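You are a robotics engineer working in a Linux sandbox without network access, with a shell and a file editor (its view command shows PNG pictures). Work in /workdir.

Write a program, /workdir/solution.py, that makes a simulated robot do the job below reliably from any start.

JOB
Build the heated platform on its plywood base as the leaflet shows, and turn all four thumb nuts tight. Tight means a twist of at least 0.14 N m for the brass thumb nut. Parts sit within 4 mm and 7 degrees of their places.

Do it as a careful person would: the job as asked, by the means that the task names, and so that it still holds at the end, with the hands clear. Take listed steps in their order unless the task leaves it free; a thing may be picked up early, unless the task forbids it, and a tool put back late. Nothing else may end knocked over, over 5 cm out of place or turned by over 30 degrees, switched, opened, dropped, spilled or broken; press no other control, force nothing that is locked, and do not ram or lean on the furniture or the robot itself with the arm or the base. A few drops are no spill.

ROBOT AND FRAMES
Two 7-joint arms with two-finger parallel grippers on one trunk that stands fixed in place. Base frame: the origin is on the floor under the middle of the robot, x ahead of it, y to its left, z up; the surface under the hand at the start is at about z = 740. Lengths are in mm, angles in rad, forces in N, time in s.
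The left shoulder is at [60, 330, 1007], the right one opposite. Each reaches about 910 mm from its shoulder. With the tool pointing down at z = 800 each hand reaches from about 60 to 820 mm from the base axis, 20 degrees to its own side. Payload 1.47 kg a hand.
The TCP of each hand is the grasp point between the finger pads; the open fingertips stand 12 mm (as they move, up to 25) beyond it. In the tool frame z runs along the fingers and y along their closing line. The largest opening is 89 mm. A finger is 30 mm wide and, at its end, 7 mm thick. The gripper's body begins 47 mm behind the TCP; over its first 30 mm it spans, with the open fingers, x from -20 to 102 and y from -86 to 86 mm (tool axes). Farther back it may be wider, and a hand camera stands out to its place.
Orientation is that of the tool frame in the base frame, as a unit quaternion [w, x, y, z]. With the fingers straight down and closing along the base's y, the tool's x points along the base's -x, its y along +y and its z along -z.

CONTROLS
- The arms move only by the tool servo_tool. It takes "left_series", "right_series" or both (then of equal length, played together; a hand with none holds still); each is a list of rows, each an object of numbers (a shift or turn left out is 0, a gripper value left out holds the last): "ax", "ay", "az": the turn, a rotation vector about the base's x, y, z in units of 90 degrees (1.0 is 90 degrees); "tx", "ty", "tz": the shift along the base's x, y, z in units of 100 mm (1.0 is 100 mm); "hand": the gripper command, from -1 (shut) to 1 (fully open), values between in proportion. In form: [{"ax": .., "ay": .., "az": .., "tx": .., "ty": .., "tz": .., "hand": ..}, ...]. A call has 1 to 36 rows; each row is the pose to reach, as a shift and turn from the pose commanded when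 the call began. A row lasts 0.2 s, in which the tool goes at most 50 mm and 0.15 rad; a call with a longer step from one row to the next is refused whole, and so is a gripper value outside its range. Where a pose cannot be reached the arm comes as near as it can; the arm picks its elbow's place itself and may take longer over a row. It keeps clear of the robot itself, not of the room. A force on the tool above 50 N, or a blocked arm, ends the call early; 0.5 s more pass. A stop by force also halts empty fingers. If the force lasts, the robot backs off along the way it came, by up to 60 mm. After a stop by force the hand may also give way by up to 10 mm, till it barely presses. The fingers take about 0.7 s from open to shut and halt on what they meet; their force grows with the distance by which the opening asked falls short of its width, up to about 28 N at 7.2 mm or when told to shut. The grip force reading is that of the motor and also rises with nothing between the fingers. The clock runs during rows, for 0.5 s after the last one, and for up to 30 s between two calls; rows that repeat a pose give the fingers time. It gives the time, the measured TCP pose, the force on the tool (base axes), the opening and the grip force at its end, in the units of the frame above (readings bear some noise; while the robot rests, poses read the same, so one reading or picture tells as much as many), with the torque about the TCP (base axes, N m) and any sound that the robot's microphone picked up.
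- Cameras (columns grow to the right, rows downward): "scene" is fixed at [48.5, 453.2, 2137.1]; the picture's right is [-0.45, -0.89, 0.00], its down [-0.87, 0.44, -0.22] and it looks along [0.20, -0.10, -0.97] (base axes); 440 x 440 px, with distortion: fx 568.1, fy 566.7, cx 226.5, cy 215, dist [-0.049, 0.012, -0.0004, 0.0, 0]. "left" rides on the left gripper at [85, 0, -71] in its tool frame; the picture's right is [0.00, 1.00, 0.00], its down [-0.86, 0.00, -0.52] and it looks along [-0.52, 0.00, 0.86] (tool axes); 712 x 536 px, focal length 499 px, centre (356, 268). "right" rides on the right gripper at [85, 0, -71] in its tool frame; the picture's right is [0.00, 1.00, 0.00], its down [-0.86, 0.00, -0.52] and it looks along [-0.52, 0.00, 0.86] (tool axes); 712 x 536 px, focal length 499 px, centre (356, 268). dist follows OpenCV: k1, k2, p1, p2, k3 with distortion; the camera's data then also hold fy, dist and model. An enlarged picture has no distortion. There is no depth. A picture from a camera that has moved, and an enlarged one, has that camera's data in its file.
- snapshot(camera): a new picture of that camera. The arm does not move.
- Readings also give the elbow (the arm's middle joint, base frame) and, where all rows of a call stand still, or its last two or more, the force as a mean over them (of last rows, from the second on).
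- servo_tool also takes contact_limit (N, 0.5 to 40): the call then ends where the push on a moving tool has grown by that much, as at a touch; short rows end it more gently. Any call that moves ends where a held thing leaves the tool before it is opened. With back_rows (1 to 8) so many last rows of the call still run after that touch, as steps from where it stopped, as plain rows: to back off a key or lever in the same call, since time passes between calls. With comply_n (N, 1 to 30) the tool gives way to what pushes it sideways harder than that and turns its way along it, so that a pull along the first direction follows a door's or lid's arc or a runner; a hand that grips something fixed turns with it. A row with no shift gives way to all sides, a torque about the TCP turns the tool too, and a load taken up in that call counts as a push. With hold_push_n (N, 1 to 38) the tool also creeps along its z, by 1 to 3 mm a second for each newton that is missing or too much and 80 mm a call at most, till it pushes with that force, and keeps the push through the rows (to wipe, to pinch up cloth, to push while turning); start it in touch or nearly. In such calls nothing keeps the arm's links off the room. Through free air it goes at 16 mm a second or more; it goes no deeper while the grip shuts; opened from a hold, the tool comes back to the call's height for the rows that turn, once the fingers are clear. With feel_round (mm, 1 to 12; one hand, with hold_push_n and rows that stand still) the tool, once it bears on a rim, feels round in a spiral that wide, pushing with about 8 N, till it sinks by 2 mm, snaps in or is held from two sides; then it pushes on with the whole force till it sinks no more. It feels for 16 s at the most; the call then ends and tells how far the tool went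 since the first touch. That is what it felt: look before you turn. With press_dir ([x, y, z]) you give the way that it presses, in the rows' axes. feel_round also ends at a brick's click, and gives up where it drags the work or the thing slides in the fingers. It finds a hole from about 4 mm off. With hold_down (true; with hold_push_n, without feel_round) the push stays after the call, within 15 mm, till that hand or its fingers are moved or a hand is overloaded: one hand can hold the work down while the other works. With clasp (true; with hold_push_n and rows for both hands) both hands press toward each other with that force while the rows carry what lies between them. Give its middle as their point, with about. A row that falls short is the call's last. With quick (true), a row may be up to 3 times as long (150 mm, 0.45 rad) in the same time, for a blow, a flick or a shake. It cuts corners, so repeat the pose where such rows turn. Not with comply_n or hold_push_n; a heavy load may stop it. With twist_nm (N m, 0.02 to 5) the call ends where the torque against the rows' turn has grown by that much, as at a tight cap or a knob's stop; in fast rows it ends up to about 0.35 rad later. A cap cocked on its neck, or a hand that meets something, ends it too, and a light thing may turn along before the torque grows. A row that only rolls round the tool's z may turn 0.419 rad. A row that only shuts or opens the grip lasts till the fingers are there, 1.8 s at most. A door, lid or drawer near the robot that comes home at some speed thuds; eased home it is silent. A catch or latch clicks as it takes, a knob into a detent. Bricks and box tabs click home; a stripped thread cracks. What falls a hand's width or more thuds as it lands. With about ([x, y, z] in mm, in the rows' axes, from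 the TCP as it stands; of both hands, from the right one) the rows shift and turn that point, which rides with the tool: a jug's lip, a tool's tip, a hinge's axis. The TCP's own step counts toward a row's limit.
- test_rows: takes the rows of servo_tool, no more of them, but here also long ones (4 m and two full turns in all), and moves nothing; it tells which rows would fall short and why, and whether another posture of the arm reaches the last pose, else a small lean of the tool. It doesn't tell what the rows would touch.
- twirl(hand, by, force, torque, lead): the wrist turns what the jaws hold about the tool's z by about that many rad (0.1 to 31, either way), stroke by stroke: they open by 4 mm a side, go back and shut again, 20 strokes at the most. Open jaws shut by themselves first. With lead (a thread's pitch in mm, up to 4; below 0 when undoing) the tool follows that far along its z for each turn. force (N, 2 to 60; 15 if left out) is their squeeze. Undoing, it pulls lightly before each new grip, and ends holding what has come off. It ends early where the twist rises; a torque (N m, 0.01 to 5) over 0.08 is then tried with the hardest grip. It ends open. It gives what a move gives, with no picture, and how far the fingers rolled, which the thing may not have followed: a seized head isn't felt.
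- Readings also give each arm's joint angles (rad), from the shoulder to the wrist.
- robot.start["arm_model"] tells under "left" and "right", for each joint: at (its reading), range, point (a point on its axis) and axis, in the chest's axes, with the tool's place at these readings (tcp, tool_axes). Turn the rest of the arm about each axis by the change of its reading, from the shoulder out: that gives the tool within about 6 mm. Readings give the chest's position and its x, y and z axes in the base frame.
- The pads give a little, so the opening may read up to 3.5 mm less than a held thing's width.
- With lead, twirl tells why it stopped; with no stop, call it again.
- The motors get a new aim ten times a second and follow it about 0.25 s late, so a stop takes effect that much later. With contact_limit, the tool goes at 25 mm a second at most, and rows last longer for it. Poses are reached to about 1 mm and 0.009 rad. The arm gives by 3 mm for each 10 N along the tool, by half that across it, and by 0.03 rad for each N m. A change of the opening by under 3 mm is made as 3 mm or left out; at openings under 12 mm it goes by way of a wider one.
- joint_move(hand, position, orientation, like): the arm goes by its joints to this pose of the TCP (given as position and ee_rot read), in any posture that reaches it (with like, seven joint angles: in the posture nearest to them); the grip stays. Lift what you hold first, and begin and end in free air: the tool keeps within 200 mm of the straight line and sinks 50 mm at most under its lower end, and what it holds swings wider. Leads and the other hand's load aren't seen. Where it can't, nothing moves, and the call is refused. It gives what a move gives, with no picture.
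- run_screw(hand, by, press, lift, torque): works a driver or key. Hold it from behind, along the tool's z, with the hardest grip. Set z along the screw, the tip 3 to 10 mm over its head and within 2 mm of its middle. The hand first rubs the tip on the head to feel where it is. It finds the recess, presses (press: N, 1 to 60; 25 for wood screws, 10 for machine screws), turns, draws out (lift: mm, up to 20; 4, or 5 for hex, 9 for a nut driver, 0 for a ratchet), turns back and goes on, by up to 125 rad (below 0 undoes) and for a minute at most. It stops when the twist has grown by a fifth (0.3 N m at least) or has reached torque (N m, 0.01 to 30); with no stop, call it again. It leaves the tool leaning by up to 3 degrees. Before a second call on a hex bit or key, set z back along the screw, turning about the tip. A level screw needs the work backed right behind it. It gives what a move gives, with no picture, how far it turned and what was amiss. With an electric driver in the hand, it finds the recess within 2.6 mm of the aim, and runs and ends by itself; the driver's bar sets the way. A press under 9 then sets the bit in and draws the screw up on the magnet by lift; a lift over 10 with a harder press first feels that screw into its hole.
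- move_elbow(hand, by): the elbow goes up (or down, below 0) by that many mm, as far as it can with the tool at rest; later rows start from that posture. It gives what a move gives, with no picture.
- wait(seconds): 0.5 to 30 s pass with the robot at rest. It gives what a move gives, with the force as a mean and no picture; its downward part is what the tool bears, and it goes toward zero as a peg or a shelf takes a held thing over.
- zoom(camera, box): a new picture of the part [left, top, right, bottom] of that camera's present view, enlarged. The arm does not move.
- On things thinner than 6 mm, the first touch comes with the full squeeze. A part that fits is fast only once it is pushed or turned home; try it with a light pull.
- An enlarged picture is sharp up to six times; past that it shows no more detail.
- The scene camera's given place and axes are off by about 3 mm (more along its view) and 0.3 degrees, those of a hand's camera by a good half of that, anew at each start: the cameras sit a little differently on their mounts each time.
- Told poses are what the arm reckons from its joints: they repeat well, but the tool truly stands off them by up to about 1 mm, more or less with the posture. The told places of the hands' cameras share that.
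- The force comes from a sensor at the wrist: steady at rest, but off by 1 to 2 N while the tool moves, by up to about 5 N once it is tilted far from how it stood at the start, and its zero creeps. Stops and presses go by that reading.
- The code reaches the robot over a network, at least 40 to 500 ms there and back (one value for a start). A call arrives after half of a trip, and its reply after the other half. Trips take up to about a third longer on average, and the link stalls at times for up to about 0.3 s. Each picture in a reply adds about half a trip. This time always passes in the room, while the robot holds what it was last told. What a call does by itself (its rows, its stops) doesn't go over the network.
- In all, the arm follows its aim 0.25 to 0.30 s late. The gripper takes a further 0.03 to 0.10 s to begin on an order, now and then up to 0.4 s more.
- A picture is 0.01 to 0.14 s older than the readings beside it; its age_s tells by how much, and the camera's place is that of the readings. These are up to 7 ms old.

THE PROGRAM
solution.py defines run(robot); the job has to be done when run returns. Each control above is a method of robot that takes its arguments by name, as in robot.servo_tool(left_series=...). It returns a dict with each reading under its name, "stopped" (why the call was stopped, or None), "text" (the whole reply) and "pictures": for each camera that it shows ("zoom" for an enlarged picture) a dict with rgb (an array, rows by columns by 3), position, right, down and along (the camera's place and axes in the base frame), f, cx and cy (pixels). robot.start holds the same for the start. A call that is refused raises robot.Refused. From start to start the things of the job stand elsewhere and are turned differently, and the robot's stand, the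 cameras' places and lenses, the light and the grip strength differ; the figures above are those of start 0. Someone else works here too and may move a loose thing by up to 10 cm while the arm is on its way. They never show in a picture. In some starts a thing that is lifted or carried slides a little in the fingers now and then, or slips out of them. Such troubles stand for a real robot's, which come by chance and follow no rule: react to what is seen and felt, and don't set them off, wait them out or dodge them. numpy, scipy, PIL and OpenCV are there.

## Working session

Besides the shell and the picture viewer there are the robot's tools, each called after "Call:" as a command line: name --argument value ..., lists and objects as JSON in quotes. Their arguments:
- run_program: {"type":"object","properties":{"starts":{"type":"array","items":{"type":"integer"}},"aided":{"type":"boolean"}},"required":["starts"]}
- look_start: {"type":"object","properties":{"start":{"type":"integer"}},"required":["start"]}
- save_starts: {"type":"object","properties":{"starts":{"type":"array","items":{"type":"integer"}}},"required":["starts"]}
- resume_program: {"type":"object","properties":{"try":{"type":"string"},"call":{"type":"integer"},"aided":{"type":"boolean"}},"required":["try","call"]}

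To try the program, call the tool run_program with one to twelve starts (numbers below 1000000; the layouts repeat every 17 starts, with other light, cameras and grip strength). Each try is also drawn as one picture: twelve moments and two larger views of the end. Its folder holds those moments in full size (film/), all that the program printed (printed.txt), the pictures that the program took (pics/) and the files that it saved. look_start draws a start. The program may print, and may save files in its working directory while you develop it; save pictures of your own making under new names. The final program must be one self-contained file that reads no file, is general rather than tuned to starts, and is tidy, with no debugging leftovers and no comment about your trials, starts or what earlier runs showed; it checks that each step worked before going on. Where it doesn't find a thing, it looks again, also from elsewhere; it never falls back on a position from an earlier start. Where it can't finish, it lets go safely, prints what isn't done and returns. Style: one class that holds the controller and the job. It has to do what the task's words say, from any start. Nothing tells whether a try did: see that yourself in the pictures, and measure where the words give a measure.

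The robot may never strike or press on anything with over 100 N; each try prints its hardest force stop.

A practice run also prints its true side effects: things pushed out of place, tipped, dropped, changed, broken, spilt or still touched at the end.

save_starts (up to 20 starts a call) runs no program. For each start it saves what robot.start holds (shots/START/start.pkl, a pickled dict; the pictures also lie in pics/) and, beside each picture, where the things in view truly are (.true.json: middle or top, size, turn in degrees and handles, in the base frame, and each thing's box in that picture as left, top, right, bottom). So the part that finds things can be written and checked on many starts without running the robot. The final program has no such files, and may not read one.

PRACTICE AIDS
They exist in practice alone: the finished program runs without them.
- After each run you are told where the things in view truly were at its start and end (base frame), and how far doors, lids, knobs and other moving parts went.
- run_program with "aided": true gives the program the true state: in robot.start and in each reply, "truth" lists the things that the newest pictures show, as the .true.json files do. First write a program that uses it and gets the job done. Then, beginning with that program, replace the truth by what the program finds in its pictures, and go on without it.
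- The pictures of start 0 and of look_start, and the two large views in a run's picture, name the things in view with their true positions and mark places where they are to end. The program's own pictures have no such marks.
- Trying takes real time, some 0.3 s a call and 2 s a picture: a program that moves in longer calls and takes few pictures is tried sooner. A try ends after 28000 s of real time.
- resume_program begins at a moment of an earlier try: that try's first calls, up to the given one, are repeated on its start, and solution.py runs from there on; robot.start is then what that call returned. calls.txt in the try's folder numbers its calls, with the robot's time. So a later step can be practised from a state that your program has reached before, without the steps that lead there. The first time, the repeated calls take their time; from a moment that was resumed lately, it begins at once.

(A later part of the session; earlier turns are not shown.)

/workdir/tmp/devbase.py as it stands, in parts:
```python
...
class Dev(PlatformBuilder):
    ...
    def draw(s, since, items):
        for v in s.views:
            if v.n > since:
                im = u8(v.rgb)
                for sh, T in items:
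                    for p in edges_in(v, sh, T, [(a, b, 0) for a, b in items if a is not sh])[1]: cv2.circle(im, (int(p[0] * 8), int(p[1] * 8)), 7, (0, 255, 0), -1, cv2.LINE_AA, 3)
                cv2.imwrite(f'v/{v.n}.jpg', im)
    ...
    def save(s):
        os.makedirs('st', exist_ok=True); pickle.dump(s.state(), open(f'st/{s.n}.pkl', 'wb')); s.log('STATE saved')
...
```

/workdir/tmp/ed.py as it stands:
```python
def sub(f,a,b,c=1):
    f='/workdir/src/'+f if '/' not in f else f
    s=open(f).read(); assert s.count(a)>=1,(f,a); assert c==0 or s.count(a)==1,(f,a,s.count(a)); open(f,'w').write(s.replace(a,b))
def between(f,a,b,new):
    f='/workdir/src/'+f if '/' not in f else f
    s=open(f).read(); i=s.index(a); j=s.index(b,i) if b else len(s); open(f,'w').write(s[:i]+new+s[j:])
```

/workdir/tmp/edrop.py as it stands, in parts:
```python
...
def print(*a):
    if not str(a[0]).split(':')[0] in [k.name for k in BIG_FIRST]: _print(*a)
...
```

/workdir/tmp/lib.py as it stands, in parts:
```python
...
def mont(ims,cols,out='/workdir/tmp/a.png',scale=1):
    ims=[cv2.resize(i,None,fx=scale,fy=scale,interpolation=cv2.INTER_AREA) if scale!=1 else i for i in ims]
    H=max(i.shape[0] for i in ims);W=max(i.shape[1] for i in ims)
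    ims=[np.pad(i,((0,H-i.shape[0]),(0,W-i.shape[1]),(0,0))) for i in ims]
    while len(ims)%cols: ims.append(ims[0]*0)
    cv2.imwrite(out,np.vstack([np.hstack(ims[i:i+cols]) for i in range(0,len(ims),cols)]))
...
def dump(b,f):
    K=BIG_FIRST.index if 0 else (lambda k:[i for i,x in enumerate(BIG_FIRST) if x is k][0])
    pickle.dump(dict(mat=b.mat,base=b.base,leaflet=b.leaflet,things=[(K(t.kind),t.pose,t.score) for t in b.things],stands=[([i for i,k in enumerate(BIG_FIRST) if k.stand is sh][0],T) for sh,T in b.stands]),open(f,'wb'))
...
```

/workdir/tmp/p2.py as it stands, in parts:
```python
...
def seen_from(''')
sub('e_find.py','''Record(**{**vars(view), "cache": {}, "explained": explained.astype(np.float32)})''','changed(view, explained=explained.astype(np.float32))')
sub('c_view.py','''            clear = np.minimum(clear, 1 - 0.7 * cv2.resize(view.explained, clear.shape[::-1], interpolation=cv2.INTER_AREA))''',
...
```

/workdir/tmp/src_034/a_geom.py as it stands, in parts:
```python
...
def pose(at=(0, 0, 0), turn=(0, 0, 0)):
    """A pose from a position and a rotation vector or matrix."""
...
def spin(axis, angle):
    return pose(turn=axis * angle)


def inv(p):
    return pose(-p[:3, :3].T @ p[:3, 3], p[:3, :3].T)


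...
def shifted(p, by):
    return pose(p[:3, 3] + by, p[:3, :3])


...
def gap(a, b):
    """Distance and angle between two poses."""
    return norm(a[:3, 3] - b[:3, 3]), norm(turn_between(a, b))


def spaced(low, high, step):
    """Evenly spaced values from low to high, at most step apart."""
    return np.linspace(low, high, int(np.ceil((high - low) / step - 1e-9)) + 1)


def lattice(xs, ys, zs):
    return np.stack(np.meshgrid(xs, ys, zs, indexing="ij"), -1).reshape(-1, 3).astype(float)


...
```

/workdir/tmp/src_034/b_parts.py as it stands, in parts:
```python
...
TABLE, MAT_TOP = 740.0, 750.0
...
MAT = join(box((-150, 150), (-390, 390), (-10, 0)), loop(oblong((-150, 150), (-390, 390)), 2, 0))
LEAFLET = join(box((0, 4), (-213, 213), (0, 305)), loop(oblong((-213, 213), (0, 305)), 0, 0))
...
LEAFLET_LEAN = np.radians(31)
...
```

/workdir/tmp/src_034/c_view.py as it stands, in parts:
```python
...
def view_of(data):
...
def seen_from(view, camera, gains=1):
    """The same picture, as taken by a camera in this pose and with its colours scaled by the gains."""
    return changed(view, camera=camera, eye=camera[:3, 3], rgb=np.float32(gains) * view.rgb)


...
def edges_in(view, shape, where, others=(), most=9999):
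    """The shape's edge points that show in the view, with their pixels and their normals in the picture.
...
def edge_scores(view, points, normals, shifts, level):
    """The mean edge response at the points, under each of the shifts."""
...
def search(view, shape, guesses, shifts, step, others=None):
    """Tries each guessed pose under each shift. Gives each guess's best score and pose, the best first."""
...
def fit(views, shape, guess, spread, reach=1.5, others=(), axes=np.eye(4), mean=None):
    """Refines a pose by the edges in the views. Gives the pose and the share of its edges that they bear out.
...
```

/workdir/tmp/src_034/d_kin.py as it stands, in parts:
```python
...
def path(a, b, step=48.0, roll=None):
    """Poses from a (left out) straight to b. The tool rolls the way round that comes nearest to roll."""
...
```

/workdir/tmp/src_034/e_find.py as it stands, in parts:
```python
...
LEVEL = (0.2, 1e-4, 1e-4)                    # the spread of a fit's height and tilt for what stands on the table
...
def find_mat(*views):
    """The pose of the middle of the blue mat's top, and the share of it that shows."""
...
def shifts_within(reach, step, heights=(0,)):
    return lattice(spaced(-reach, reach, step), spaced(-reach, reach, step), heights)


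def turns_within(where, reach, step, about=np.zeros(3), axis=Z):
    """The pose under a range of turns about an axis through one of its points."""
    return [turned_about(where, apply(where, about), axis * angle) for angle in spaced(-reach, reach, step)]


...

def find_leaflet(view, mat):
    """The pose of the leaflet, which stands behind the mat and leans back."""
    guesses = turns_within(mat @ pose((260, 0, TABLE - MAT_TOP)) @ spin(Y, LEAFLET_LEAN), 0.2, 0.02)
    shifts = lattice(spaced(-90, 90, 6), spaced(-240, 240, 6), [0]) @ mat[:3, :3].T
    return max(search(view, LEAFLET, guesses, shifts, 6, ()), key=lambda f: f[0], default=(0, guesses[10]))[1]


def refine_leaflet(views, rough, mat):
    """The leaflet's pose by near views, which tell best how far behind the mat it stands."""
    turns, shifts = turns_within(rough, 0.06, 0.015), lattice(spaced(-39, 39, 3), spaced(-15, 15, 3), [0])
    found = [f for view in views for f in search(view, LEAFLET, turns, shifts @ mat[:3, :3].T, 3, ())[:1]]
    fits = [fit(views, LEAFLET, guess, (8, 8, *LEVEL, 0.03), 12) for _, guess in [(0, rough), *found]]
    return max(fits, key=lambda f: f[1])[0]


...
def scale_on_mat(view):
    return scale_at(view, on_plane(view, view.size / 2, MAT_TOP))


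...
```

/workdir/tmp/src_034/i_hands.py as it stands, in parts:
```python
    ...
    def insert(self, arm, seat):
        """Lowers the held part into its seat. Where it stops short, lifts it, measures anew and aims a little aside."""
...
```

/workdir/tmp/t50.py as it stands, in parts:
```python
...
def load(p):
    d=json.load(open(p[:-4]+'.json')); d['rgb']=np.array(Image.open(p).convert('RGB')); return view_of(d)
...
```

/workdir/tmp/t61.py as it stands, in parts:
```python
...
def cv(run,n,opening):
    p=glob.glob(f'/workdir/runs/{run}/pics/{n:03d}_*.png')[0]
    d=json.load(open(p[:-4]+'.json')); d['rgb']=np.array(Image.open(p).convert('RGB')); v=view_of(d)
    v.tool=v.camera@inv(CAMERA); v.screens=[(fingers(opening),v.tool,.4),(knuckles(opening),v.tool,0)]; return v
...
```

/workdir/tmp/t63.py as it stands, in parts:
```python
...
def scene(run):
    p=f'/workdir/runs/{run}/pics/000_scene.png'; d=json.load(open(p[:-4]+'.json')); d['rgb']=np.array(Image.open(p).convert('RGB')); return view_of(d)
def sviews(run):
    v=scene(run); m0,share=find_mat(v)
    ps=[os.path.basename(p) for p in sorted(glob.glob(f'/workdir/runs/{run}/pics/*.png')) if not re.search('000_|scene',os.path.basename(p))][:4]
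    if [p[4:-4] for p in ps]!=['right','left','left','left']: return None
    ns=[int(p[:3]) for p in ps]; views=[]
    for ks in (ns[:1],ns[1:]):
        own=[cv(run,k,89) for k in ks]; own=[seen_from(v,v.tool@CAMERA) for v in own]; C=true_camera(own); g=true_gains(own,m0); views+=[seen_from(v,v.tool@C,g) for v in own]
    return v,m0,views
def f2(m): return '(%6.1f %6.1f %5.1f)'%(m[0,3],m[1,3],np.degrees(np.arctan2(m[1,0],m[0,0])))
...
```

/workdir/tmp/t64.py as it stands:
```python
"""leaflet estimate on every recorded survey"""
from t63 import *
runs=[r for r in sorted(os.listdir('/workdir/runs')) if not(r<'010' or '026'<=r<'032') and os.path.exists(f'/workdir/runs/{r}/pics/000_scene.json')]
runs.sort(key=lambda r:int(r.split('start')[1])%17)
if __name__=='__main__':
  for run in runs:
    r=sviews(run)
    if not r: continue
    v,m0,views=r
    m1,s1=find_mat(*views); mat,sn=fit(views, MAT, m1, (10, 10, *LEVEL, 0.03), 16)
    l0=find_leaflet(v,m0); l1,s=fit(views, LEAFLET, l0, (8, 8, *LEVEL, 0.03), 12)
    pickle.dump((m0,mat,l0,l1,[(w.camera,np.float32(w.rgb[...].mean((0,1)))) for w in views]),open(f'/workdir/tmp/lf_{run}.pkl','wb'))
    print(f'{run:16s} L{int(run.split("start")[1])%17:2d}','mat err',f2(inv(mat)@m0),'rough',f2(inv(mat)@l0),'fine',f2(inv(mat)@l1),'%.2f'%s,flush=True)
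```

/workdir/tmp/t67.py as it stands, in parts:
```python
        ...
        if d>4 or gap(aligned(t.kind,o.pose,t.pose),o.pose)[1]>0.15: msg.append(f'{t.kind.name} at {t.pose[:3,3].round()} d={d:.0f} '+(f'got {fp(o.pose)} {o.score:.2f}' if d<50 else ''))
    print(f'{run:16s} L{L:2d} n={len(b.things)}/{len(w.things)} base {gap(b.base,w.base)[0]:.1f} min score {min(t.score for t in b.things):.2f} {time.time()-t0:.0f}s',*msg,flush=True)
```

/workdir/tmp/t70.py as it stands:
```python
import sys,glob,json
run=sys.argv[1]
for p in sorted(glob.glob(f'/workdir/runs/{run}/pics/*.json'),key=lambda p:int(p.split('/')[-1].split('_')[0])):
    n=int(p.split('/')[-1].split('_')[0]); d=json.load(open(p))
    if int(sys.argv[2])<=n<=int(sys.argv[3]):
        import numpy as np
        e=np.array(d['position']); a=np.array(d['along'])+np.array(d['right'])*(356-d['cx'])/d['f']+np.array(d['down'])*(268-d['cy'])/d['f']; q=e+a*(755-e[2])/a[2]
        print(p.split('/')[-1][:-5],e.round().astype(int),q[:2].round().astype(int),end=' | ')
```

View /workdir/runs/034_start13211/film.png

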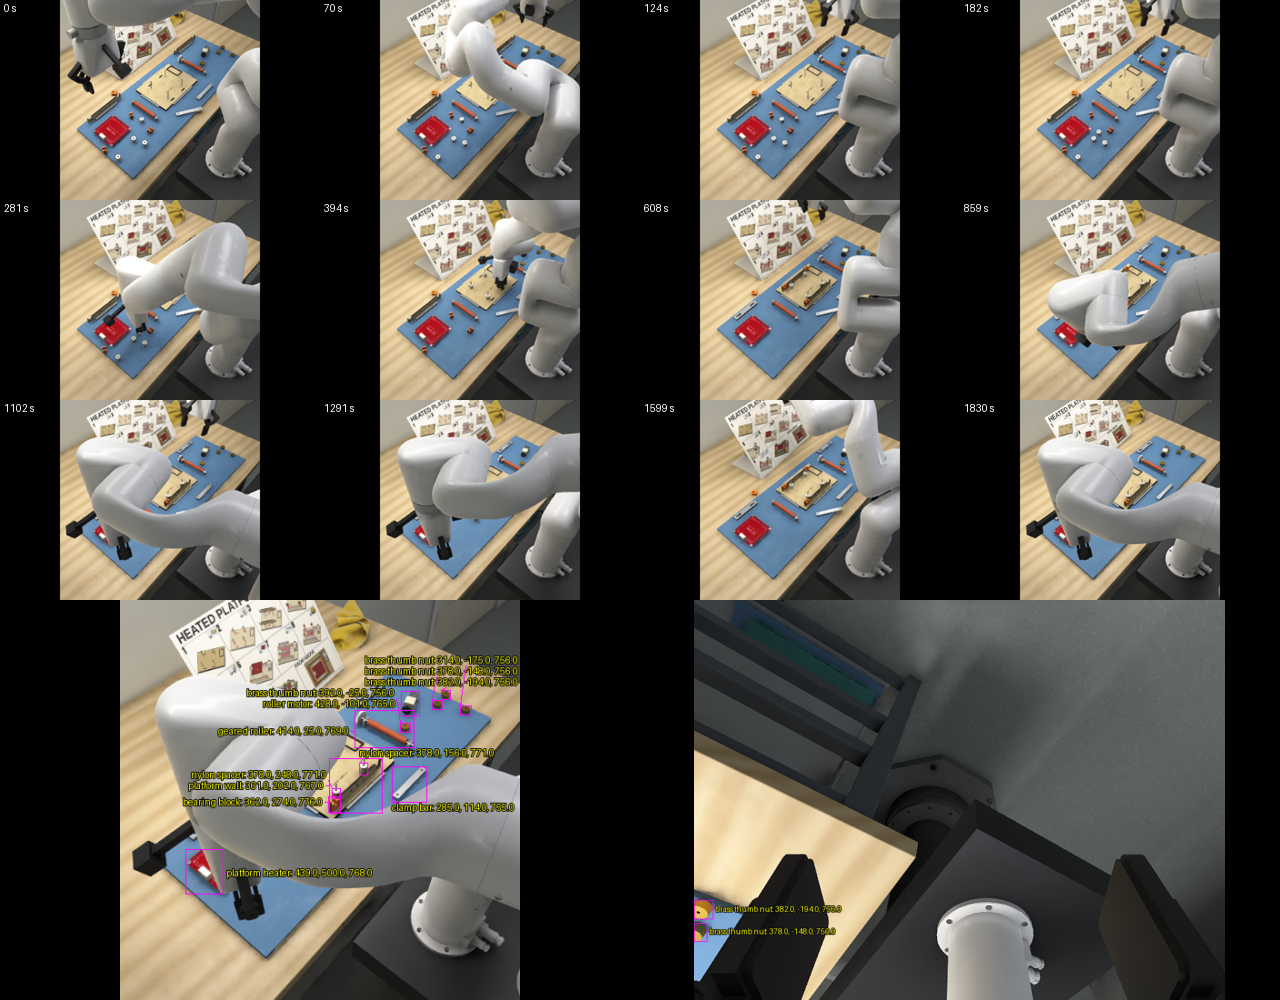

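```bash
cd /workdir && cat > tmp/t71.py <<'EOF'
import sys,glob
from PIL import Image,ImageDraw
run=sys.argv[1]; ps=[]
for a in sys.argv[3:]:
    ps+=glob.glob(f'/workdir/runs/{run}/film/{a[1:]}_*.png') if a[0]=='f' else glob.glob(f'/workdir/runs/{run}/pics/{int(a):03d}_*.png')
W,H=480,362; cols=int(sys.argv[2]); im=Image.new('RGB',(W*cols,H*((len(ps)+cols-1)//cols)))
for k,p in enumerate(ps):
    a=Image.open(p).convert('RGB'); a.thumbnail((W,H)); ImageDraw.Draw(a).text((3,3),p.split('/')[-1],fill=(255,0,255)); im.paste(a,(k%cols*W,k//cols*H))
im.save('/workdir/tmp/a.png')
EOF
python3 tmp/t71.py 034_start13211 3 f05 f06 f10 306 308 314 349 372 374; python3 tmp/t70.py 034_start13211 0 150 | tr '|' '\n' | grep -v zoom | tr '\n' '|'; echo; python3 tmp/t70.py 034_start13211 420 1100 | tr '|' '\n' | awk '{gsub(/[][]/,""); if ($4<1000 || $1 ~ /right/) print}' | tr '\n' '|' | cut -c1-3000
```

```text
000_left [ 312  506 1136] [541 505] | 000_scene [ -15  746 1521] [155 199] | 000_right [ 403   28 1101] [611  27] | 004_right [ 411  -89 1080] [ 411 -153] | 008_left [ 410  542 1080] [409 477] | 011_left [ 410  326 1080] [411 262] | 013_left [ 411  111 1080] [411  48] | 016_left [ 413  -90 1079] [ 413 -153] | 022_left [ 627  -72 1020] [627 -20] | 031_left [ 413  540 1080] [413 604] | 034_left [ 394  438 1020] [395 490] | 037_left [ 413  325 1079] [413 389] | 042_left [ 279  271 1020] [278 219] | 049_left [ 414  110 1079] [413  47] | 057_left [ 248  217 1020] [248 166] | 064_left [ 384  414 1050] [384 356] | 071_left [ 281  264 1020] [281 212] | 078_left [ 404  221 1019] [405 169] | 083_left [ 413  325 1079] [413 261] | 087_left [ 412  540 1080] [413 475] | 091_left [ 414  110 1079] [414  46] | 099_left [ 658  -73 1019] [656 -22] | 113_left [504 328 918] [463 237] | 118_left [505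 327 860] [479 268] | 130_left [546 194 918] [457 152] | 134_left [547 194 859] [490 167] | 147_left [462 235 918] [365 252] | |
 467_zoom 622 -29 919 643  -1 | 469_right  572   17 1049 573 -41 | 473_right  646  -40 1019 647 -92 | 480_right  623   48 1020 624  -5 | 483_right  413  -89 1079  413 -153 | 487_right  632 -106 1020  633 -159 | 493_right  413  111 1079 412  46 | 500_right  248  217 1020 247 164 | 504_right  413  326 1079 412 261 | 509_right  277  265 1020 276 213 | 515_right  403  215 1020 403 163 | 593_zoom 622 -85 897 638 -13 | 595_right  573    4 1049 571 -53 | 599_right  662  -34 1020 661 -86 | 604_right  646   40 1019 646 -13 | 610_right  413  -89 1079  413 -153 | 612_right  413  112 1080 413  47 | 617_right  248  217 1020 248 165 | 621_right  403  211 1020 403 158 | 625_right  412  326 1080 412 261 | 630_right  276  266 1020 276 213 | |
```

View /workdir/tmp/a.png

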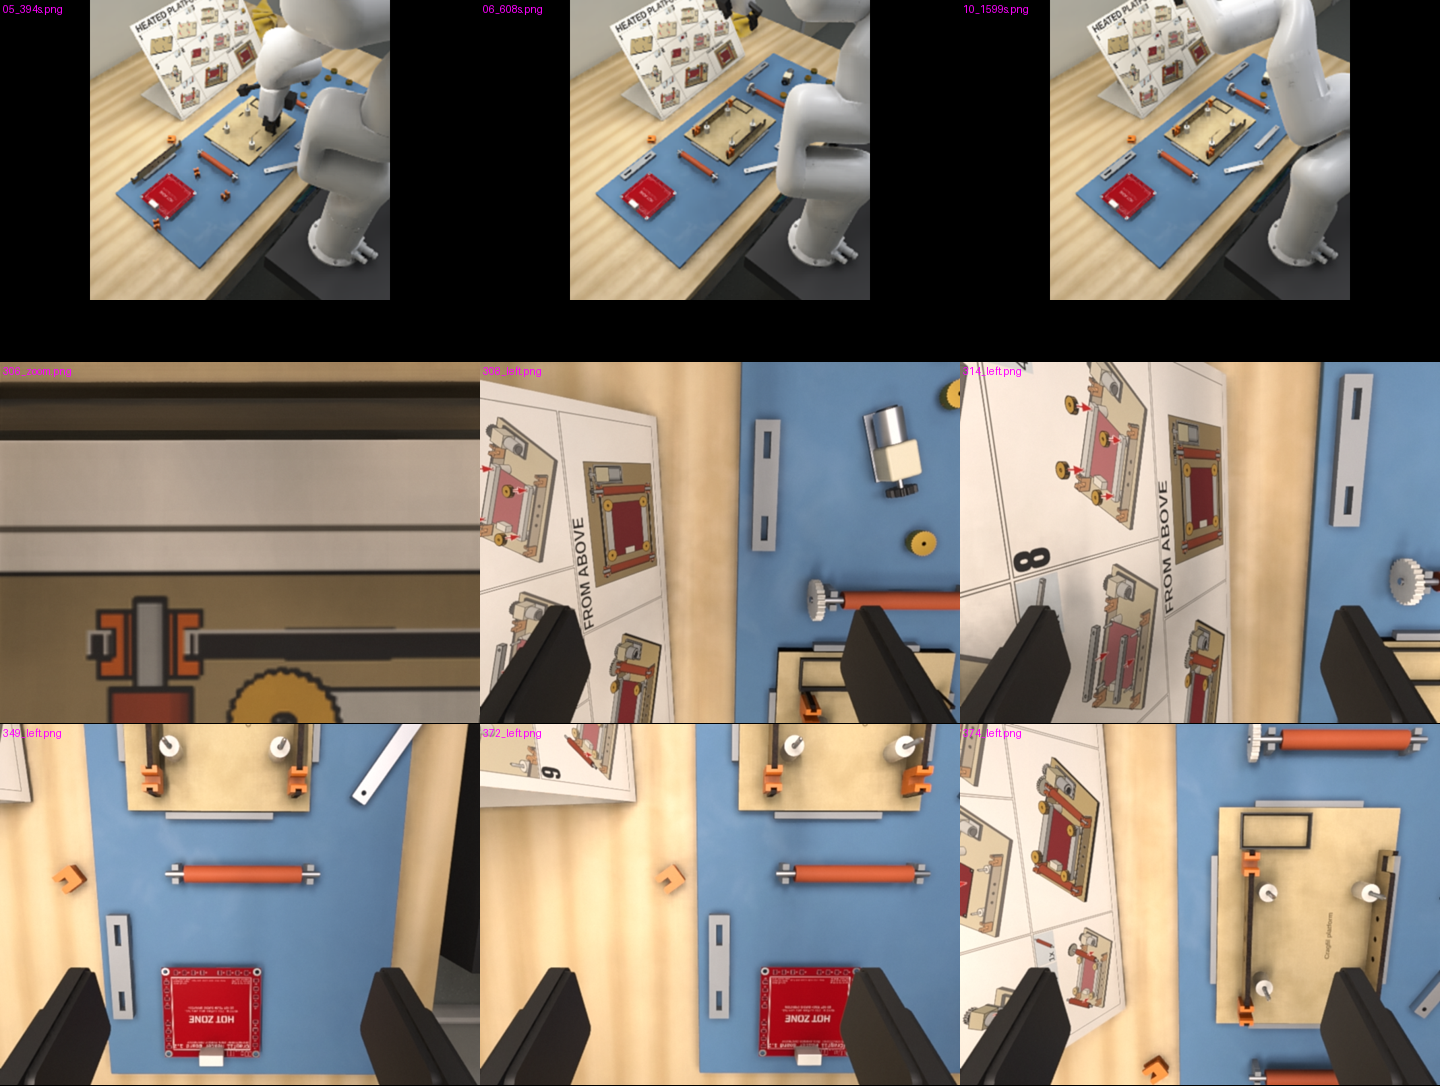

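```bash
cd /workdir && cat > tmp/t72.py <<'EOF'
from t63 import *
run='034_start13211'
v,m0,views=sviews(run); m1,s1=find_mat(*views); mat,sn=fit(views, MAT, m1, (10, 10, *LEVEL, 0.03), 16)
l0=find_leaflet(v,m0); l1=refine_leaflet(views,l0,mat); print(f2(m0),f2(mat),f2(inv(mat)@l0),f2(inv(mat)@l1))
ims=[]
for w in [v]+views:
    im=draw(w,[(LEAFLET,l0)],col=(0,0,255)); ims.append(draw(w,[(LEAFLET,l1)],im))
w=cv(run,0,89); 
for n in ('left','right'):
    p=f'/workdir/runs/{run}/pics/000_{n}.png'; ims.append(cv2.imread(p))
mont(ims,3,scale=0.7)
EOF
cd tmp && OMP_NUM_THREADS=1 timeout 500 python3 t72.py
```

```text
( 400.0  190.0   0.0) ( 403.1  190.6   0.0) ( 166.9   59.4  -1.1) ( 153.3   39.3   0.0)
```

View /workdir/tmp/a.png

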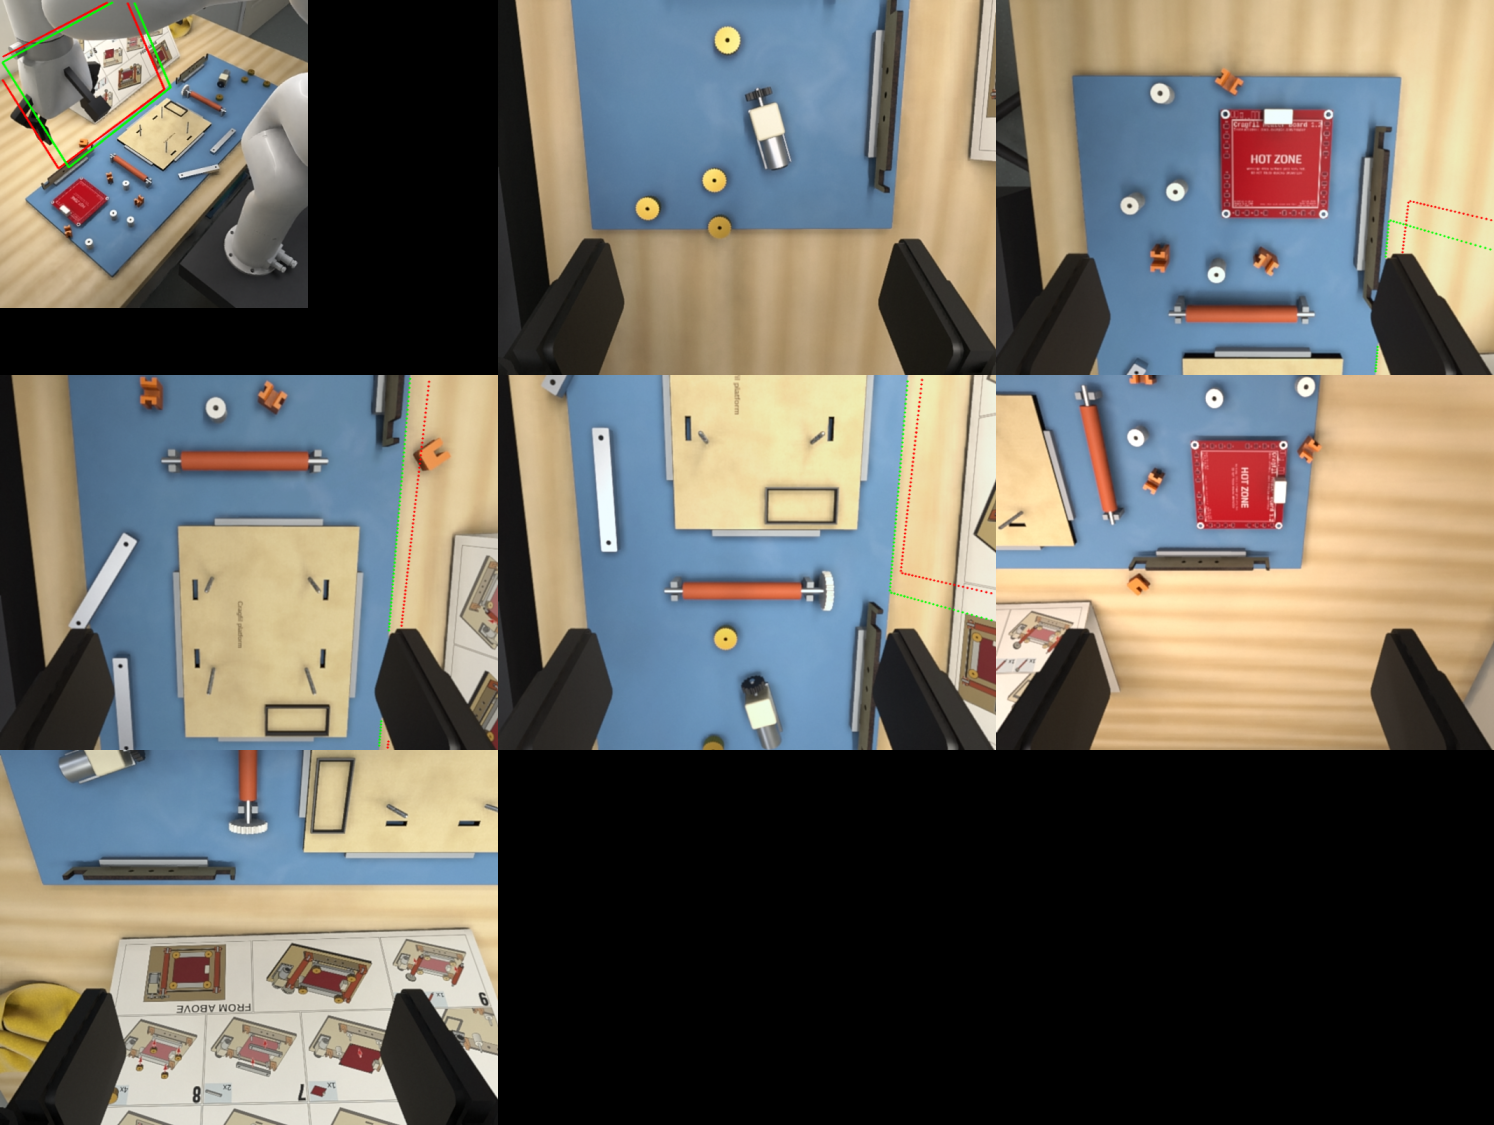

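```bash
cd /workdir && cat > tmp/t73.py <<'EOF'
"""cache the survey views of all recorded tries"""
from t64 import *
for run in runs[int(sys.argv[1])::2]:
    r=sviews(run)
    if not r: print('skip',run); continue
    v,m0,views=r; m1,s1=find_mat(*views); mat,sn=fit(views, MAT, m1, (10, 10, *LEVEL, 0.03), 16)
    pickle.dump((m0,mat,[(w.camera,w.tool,np.float32((w.rgb.mean((0,1))))) for w in views]),open(f'/workdir/tmp/sv_{run}.pkl','wb'))
EOF
cat > tmp/t74.py <<'EOF'
from t64 import *
TRUE=[(228,-5,-3.7),(205,63,0.5),(218,-111,2.1),(231,31,4.9),(233,-70,2),(228,49,4),(212,13,1),(222,-41,2),(224,-100,1.9),(223,-62,-2.6),(221,-103,0.5),(228,16,-5.4),(217,-72,3.7),(234,-20,1),(235,4,8.3),(224,-62,-5.7),(230,12,7.2)]
def cached(run):
    m0,mat,cs=pickle.load(open(f'/workdir/tmp/sv_{run}.pkl','rb'))
    ps=[os.path.basename(p) for p in sorted(glob.glob(f'/workdir/runs/{run}/pics/*.png'),key=lambda p:int(os.path.basename(p).split('_')[0])) if not re.search('^000_|scene',os.path.basename(p))][:4]
    views=[]
    for p,(cam,tool,mean) in zip(ps,cs):
        w=cv(run,int(p[:3]),89); views.append(seen_from(w,cam,mean/w.rgb.mean((0,1))))
    return scene(run),m0,mat,views
def joint(views,mat,top=1):
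    found=[]; shifts=lattice(spaced(-72,72,6),spaced(-54,54,6),[0])@mat[:3,:3].T
    for y in spaced(-228,228,114):
        for guess in turns_within(mat@pose((255,y,TABLE-MAT_TOP))@spin(Y,LEAFLET_LEAN),0.2,0.02):
            scores=0
            for view in views:
                points,_,normals=edges_in(view,LEAFLET,guess,None,200)
                scores=scores+edge_scores(view,points,normals,shifts,max(2,round(5*scale_on_mat(view))))
            found.append((scores.max(),shifted(guess,shifts[scores.argmax()])))
    return sorted(found,key=lambda f:-f[0])
if __name__=='__main__':
  for run in runs[int(sys.argv[1])::2]:
    if not os.path.exists(f'/workdir/tmp/sv_{run}.pkl'): continue
    v,m0,mat,views=cached(run); L=int(run.split("start")[1])%17; out=''
    for vs in (views,[v]+views):
        t0=time.time(); f=joint(vs,mat); rival=next(s for s,w in f if gap(w,f[0][1])[0]>50)
        l,s=fit(views,LEAFLET,f[0][1],(8,8,*LEVEL,0.03),8); r=inv(mat)@l; e=np.r_[r[:2,3],np.degrees(np.arctan2(r[1,0],r[0,0]))]-TRUE[L]
        out+=' | %4.0f %4.0f %4.1f s%.2f m%.2f %s'%(*e,s,rival/f[0][0],'BAD' if abs(e[0])>7 or abs(e[1])>15 else '   ')
    print(f'{run:16s} L{L:2d}',out,'%.1fs'%(time.time()-t0),flush=True)
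EOF
cd tmp && sed -i "s/sorted(glob.glob(f'\/workdir\/runs\/{run}\/pics\/\*.png')) if not re.search('000_|scene'/sorted(glob.glob(f'\/workdir\/runs\/{run}\/pics\/*.png'),key=lambda p:int(os.path.basename(p).split('_')[0])) if not re.search('^000_|scene'/" t63.py && export OMP_NUM_THREADS=1 && (timeout 280 python3 t73.py 0 & timeout 280 python3 t73.py 1; wait) && (timeout 280 python3 t74.py 0 > a.txt & timeout 280 python3 t74.py 1 > b.txt; wait; cat a.txt b.txt | sort -k1.18,1.21 )
```

```text
010_start0       L 0  |    3   -3  1.0 s0.46 m0.85     |    4    2 -1.1 s0.38 m0.72     1.0s
017_start17      L 0  |   -8   -2  1.6 s0.42 m0.91 BAD |  -10    3  0.4 s0.62 m0.74 BAD 1.0s
023_start136     L 0  |   -2    0  0.6 s0.85 m0.88     |   -2    0  0.6 s0.85 m0.78     0.9s
032_start221     L 0  |    4   -2  1.3 s0.42 m0.88     |   -1    1 -0.4 s0.67 m0.73     1.4s
034_start527000  L 0  |   -1   -0  0.6 s0.68 m0.89     |    0   -5  0.1 s0.85 m0.77     0.9s
011_start18      L 1  |    1    1  0.1 s0.97 m0.85     |   -2  -13  0.1 s0.91 m0.76     0.8s
015_start35      L 1  |    0   -1 -0.1 s0.96 m0.83     |   -3   -1 -0.1 s0.95 m0.64     0.8s
016_start35      L 1  |    0   -1 -0.1 s0.98 m0.83     |   -3   -0 -0.1 s0.98 m0.64     0.9s
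024_start205     L 1  |    0    1 -0.1 s0.94 m0.87     |    0    1 -0.1 s0.95 m0.71     0.8s
032_start222     L 1  |    1    1  0.1 s0.97 m0.85     |   -2   -5  0.1 s0.96 m0.69     0.9s
034_start88401   L 1  |    0   -6  0.1 s0.93 m0.85     |    0   -6  0.1 s0.93 m0.71     0.9s
015_start36      L 2  |    0   -4  0.0 s0.96 m0.91     |   -0    4  0.0 s0.95 m0.68     1.1s
024_start206     L 2  |   -1   -3 -0.3 s0.98 m0.93     |   -0   11  0.1 s0.69 m0.72     0.9s
033_start223     L 2  |   -1   -2 -0.3 s0.87 m0.92     |   -1   -2 -0.3 s0.89 m0.69     0.9s
034_start13211   L 2  |   -0    3 -0.1 s0.98 m0.93     |   -0    3 -0.1 s0.98 m0.87     0.9s
010_start3       L 3  |   -2    1 -0.1 s0.98 m0.76     |   -2    1 -0.1 s0.98 m0.72     0.9s
017_start20      L 3  |   -3    1 -0.1 s0.95 m0.79     |    6    0  1.3 s0.55 m0.71     0.8s
023_start105     L 3  |  -17  -84 -7.4 s0.26 m0.98 BAD |    0    6  0.8 s0.68 m0.71     1.0s
032_start224     L 3  |   -3    1 -0.1 s0.97 m0.91     |    0    0 -0.0 s0.98 m0.69     0.8s
033_start90817   L 3  |    1    8  0.1 s0.94 m0.80     |    1    8  0.1 s0.94 m0.81     0.9s
034_start340003  L 3  |    2    1  0.2 s1.00 m0.96     |   -1    2  0.1 s0.98 m0.69     0.8s
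034_start90817   L 3  |    2    1  0.1 s0.98 m0.79     |   -2    2  0.1 s0.99 m0.82     0.9s
010_start4       L 4  |    1   -1 -0.0 s0.95 m0.85     |    1   -7 -0.0 s0.94 m0.67     0.8s
018_start55      L 4  |    3   -0 -0.0 s0.93 m0.79     |    3   -0 -0.0 s0.93 m0.69     0.9s
032_start225     L 4  |    2   -1 -0.3 s0.86 m0.86     |    3    8  0.1 s0.86 m0.85     0.8s
034_start255004  L 4  |    1   -5  0.0 s0.94 m0.87     |    3   10  0.0 s0.89 m0.80     0.8s
011_start22      L 5  |    1   -2 -0.2 s0.98 m0.79     |   -3    5 -0.2 s0.95 m0.72     0.9s
016_start39      L 5  |    4   -4 -1.3 s0.48 m0.78     |    3    4 -1.3 s0.46 m0.65     1.0s
024_start209     L 5  |    1   -1  0.1 s0.99 m0.81     |   -2    6  0.1 s0.95 m0.70     0.9s
032_start226     L 5  |    1   -0  0.0 s0.98 m0.77     |    4    9 -1.1 s0.45 m0.62     2.0s
033_start877001  L 5  |    1   -0 -0.0 s0.98 m0.77     |   -1    0 -0.5 s0.87 m0.70     1.7s
016_start40      L 6  |   -3    1  0.0 s0.94 m0.92     |   -3    1  0.0 s0.94 m0.73     1.6s
025_start210     L 6  |    0    1  0.0 s0.90 m0.85     |    0    1  0.0 s0.90 m0.63     1.5s
032_start227     L 6  |   -3    1 -0.0 s0.89 m0.87     |    6   15  1.8 s0.49 m0.67 BAD 1.4s
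034_start153006  L 6  |   -3    1 -0.1 s0.91 m0.88     |   -3   -6 -0.1 s0.87 m0.74     1.6s
015_start41      L 7  |    0   -1  0.1 s0.74 m0.83     |    3    9  1.2 s0.47 m0.67     1.6s
024_start211     L 7  |    1    0 -0.1 s0.93 m0.80     |    1    0 -0.1 s0.93 m0.65     1.4s
032_start228     L 7  |    1    0 -0.2 s0.95 m0.87     |   -2    1 -0.2 s0.89 m0.72     1.6s
034_start765007  L 7  |    1   -3  0.1 s0.77 m0.79     |    4   12 -1.1 s0.50 m0.66     1.4s
010_start8       L 8  |   -2   -1 -0.1 s0.89 m0.89     |   -2    3 -0.1 s0.90 m0.80     1.6s
017_start25      L 8  |   -1   -4 -0.2 s0.91 m0.98     |    1   -4  0.2 s0.70 m0.74     1.5s
025_start212     L 8  |    0   40  0.2 s0.70 m0.94 BAD |    1    5  0.2 s0.78 m0.71     1.8s
033_start229     L 8  |   -1   39 -0.0 s0.73 m0.93 BAD |   -3    9  0.0 s0.83 m0.69     1.6s
018_start60      L 9  |    1   -7  0.1 s0.95 m0.83     |    2    0  0.1 s0.94 m0.75     1.5s
032_start230     L 9  |   -2   -1  0.5 s0.74 m0.84     |   -0   -1 -0.1 s0.98 m0.61     1.5s
033_start4242    L 9  |    2   -4  0.0 s0.78 m0.78     |    2   -4  0.0 s0.78 m0.74     1.7s
017_start27      L10  |    5   -0 -0.9 s0.38 m0.84     |    5   -9 -0.9 s0.38 m0.79     1.6s
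025_start214     L10  |    1   -1  0.4 s0.67 m0.84     |    1   -1  0.4 s0.67 m0.72     1.6s
033_start231     L10  |    4   -1  1.3 s0.35 m0.85     |    4   -1  1.3 s0.35 m0.63     1.4s
014_start28      L11  |    0    0  0.0 s0.99 m0.89     |   -3    1  0.1 s0.94 m0.68     1.7s
019_start79      L11  |    1   -2  0.0 s0.77 m0.88     |   -1   -3  0.3 s0.88 m0.71     1.4s
025_start215     L11  |    0    1 -0.1 s0.96 m0.90     |   -3    2 -0.0 s0.95 m0.68     1.5s
033_start232     L11  |   -8   -3  4.6 s0.35 m0.90 BAD |    2    9 -0.1 s0.86 m0.78     1.5s
033_start712345  L11  |   -3   -0  0.9 s0.56 m0.95     |   -3   -3 -0.0 s0.94 m0.69     1.6s
011_start12      L12  |   -1   -1  0.1 s0.77 m0.87     |    2    2  0.1 s0.77 m0.74     1.5s
018_start63      L12  |   -1   -1 -0.1 s0.93 m0.86     |   10  -11  0.0 s0.91 m0.76 BAD 1.4s
023_start131     L12  |   -0   -0 -0.1 s0.88 m0.82     |   -0   -0 -0.1 s0.88 m0.64     1.6s
025_start216     L12  |    2   -1  0.1 s0.81 m0.87     |    2   11  0.1 s0.76 m0.82     1.5s
032_start233     L12  |    1    3  0.1 s0.95 m0.86     |    1   12  0.1 s0.91 m0.84     1.5s
034_start944447  L12  |   -1   41  0.0 s0.80 m0.91 BAD |   -6   -9 -2.9 s0.27 m0.74     1.8s
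014_start30      L13  |   -4    7  0.0 s0.96 m0.91     |   -4    7  0.0 s0.96 m0.65     1.5s
019_start81      L13  |    3    2  1.1 s0.40 m0.83     |    3    2  1.1 s0.40 m0.73     1.8s
025_start217     L13  |   -1    5  0.0 s0.93 m0.86     |   -1    6  0.0 s0.93 m0.72     1.4s
033_start234     L13  |   -1    6  0.0 s0.95 m0.89     |   -1    6  0.0 s0.95 m0.66     1.7s
034_start20991   L13  |   -0    7  0.1 s0.86 m0.90     |    0    1  0.1 s0.85 m0.68     1.4s
011_start31      L14  |    2   -1  0.1 s0.93 m0.87     |    1    5  0.1 s0.91 m0.65     1.4s
014_start48      L14  |   -5   24  0.2 s0.80 m0.86 BAD |   -2    2  0.4 s0.84 m0.71     1.4s
019_start82      L14  |  -19   -5 -8.3 s0.22 m0.96 BAD |   -1    9 -0.2 s0.86 m0.72     1.1s
023_start116     L14  |    1    1  0.1 s0.93 m0.87     |    1    1  0.1 s0.93 m0.72     1.4s
025_start218     L14  |  -17   -6 -7.4 s0.28 m1.00 BAD |    1   -2 -0.2 s0.88 m0.68     1.4s
032_start235     L14  |   -1    1 -0.3 s0.77 m0.88     |    2   18  1.5 s0.47 m0.89 BAD 1.5s
033_start333333  L14  |  -16   -3 -7.4 s0.23 m0.92 BAD |    2    1  0.2 s0.96 m0.68     1.5s
034_start52901   L14  |   -1    6 -0.2 s0.89 m0.87     |   -2   13 -0.2 s0.80 m0.77     1.4s
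018_start66      L15  |   -0   -0  0.1 s0.93 m0.82     |    4   10 -0.1 s0.77 m0.69     1.4s
032_start236     L15  |   -4    0  4.2 s0.38 m0.84     |   -0   -1 -0.0 s0.94 m0.72     1.4s
034_start42515   L15  |   -2   -1  0.0 s0.92 m0.83     |    1   -2 -0.0 s0.97 m0.75     1.4s
014_start33      L16  |   -1   12  0.1 s0.91 m0.87     |    1   -9  0.1 s0.89 m0.69     1.6s
015_start50      L16  |    0   -3  0.0 s0.94 m0.91     |    0   -3  0.0 s0.94 m0.75     1.6s
016_start50      L16  |   -0   -1 -0.0 s0.95 m0.88     |   -0   -1 -0.0 s0.95 m0.75     1.4s
019_start67      L16  |   -1    4  0.1 s0.86 m0.79     |    0   -8  0.1 s0.87 m0.74     1.4s
025_start220     L16  |   -3    0  0.0 s0.94 m0.75     |   -3    0  0.0 s0.94 m0.64     1.4s
032_start237     L16  |   -3    1 -0.0 s0.95 m0.82     |   -3    1 -0.0 s0.95 m0.68     1.4s
033_start500003  L16  |  -11   -3 -2.8 s0.32 m0.90 BAD |    0   -2  0.5 s0.95 m0.72     1.5s
033_start64021   L16  |   -3    1  0.0 s0.94 m0.91     |   -3    1  0.0 s0.94 m0.65     1.2s
```

```bash
cd /workdir && python3 - <<'EOF'
import sys; sys.path.insert(0,'tmp')
from ed import *
between('e_find.py','def find_leaflet(view, mat):','def refine_leaflet','''def find_leaflet(views, mat):
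    """The rough pose of the leaflet, which stands behind the mat and leans back. A view may show just part of it."""
    def best_near(guess):
        scores = sum(edge_scores(view, *edges_in(view, LEAFLET, guess, None, 200)[::2], shifts,
                                 max(2, round(5 * scale_on_mat(view)))) for view in views)
        return scores.max(), shifted(guess, shifts[scores.argmax()])
    shifts = lattice(spaced(-72, 72, 6), spaced(-54, 54, 6), [0]) @ mat[:3, :3].T
    starts = [mat @ pose((255, y, TABLE - MAT_TOP)) @ spin(Y, LEAFLET_LEAN) for y in spaced(-228, 228, 114)]
    found = [best_near(guess) for start in starts for guess in turns_within(start, 0.26, 0.02)]
    return max(found, key=lambda f: f[0])[1]


''')
sub('e_find.py','''turns_within(rough, 0.06, 0.015), lattice(spaced(-39, 39, 3), spaced(-15, 15, 3), [0])''','''turns_within(rough, 0.06, 0.01), shifts_within(12, 3)''')
sub('e_find.py','''def refine_leaflet(views, rough, mat):''','''def refine_leaflet(views, rough):''')
sub('e_find.py','''search(view, LEAFLET, turns, shifts @ mat[:3, :3].T, 3, ())''','''search(view, LEAFLET, turns, shifts, 3, ())''')
EOF
cat > tmp/t75.py <<'EOF'
from t74 import *
def sv(run,n):
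    p=f'/workdir/runs/{run}/pics/000_{n}.png'; d=json.load(open(p[:-4]+'.json')); d['rgb']=np.array(Image.open(p).convert('RGB')); return view_of(d)
for run in runs[int(sys.argv[1])::2]:
    if not os.path.exists(f'/workdir/tmp/sv_{run}.pkl'): continue
    v,m0,mat,views=cached(run); L=int(run.split("start")[1])%17; out=[]; st=[sv(run,'left'),sv(run,'right')]
    for vs,ref in (([v],0),([v]+st,0),(views+st,1),([v]+views,1),([v]+st+views,1)):
        l=find_leaflet(vs,mat if ref else m0); l=refine_leaflet(views,l) if ref else l
        r=inv(mat)@l; out.append(np.r_[r[:2,3],np.degrees(np.arctan2(r[1,0],r[0,0]))]-TRUE[L])
    print(run,L,*np.round(np.ravel(out),1),flush=True)
EOF
cat > tmp/t76.py <<'EOF'
import numpy as np
rows=[l.split() for f in 'ab' for l in open(f'/workdir/tmp/{f}.txt')]
E=np.array([r[2:] for r in rows],float).reshape(len(rows),-1,3); print(len(rows))
for k in range(E.shape[1]):
    e=np.abs(E[:,k]); print(k,'max',e.max(0),'p90',np.percentile(e,90,0).round(1),[(rows[i][0],*E[i,k].tolist()) for i in np.nonzero((e[:,0]>(30 if k<2 else 7))|(e[:,1]>(50 if k<2 else 15)))[0]])
EOF
cd tmp; export OMP_NUM_THREADS=1; python3 -c "import lib"; (timeout 400 python3 t75.py 0 > a.txt & timeout 400 python3 t75.py 1 > b.txt; wait); python3 t76.py
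```

```text
84
0 max [28.5 24.2  3.1] p90 [16.9 17.8  1.5] []
1 max [22.5 24.2  3.9] p90 [12.4  8.6  1.9] []
2 max [ 76.8 325.    5.1] p90 [3.1 5.2 0.3] [('034_start340003', -76.8, -325.0, -5.1)]
3 max [4.  8.6 0.5] p90 [2.9 5.3 0.2] []
4 max [7.4 8.  0.5] p90 [2.9 4.7 0.3] [('017_start20', 7.4, -1.6, -0.0)]
```

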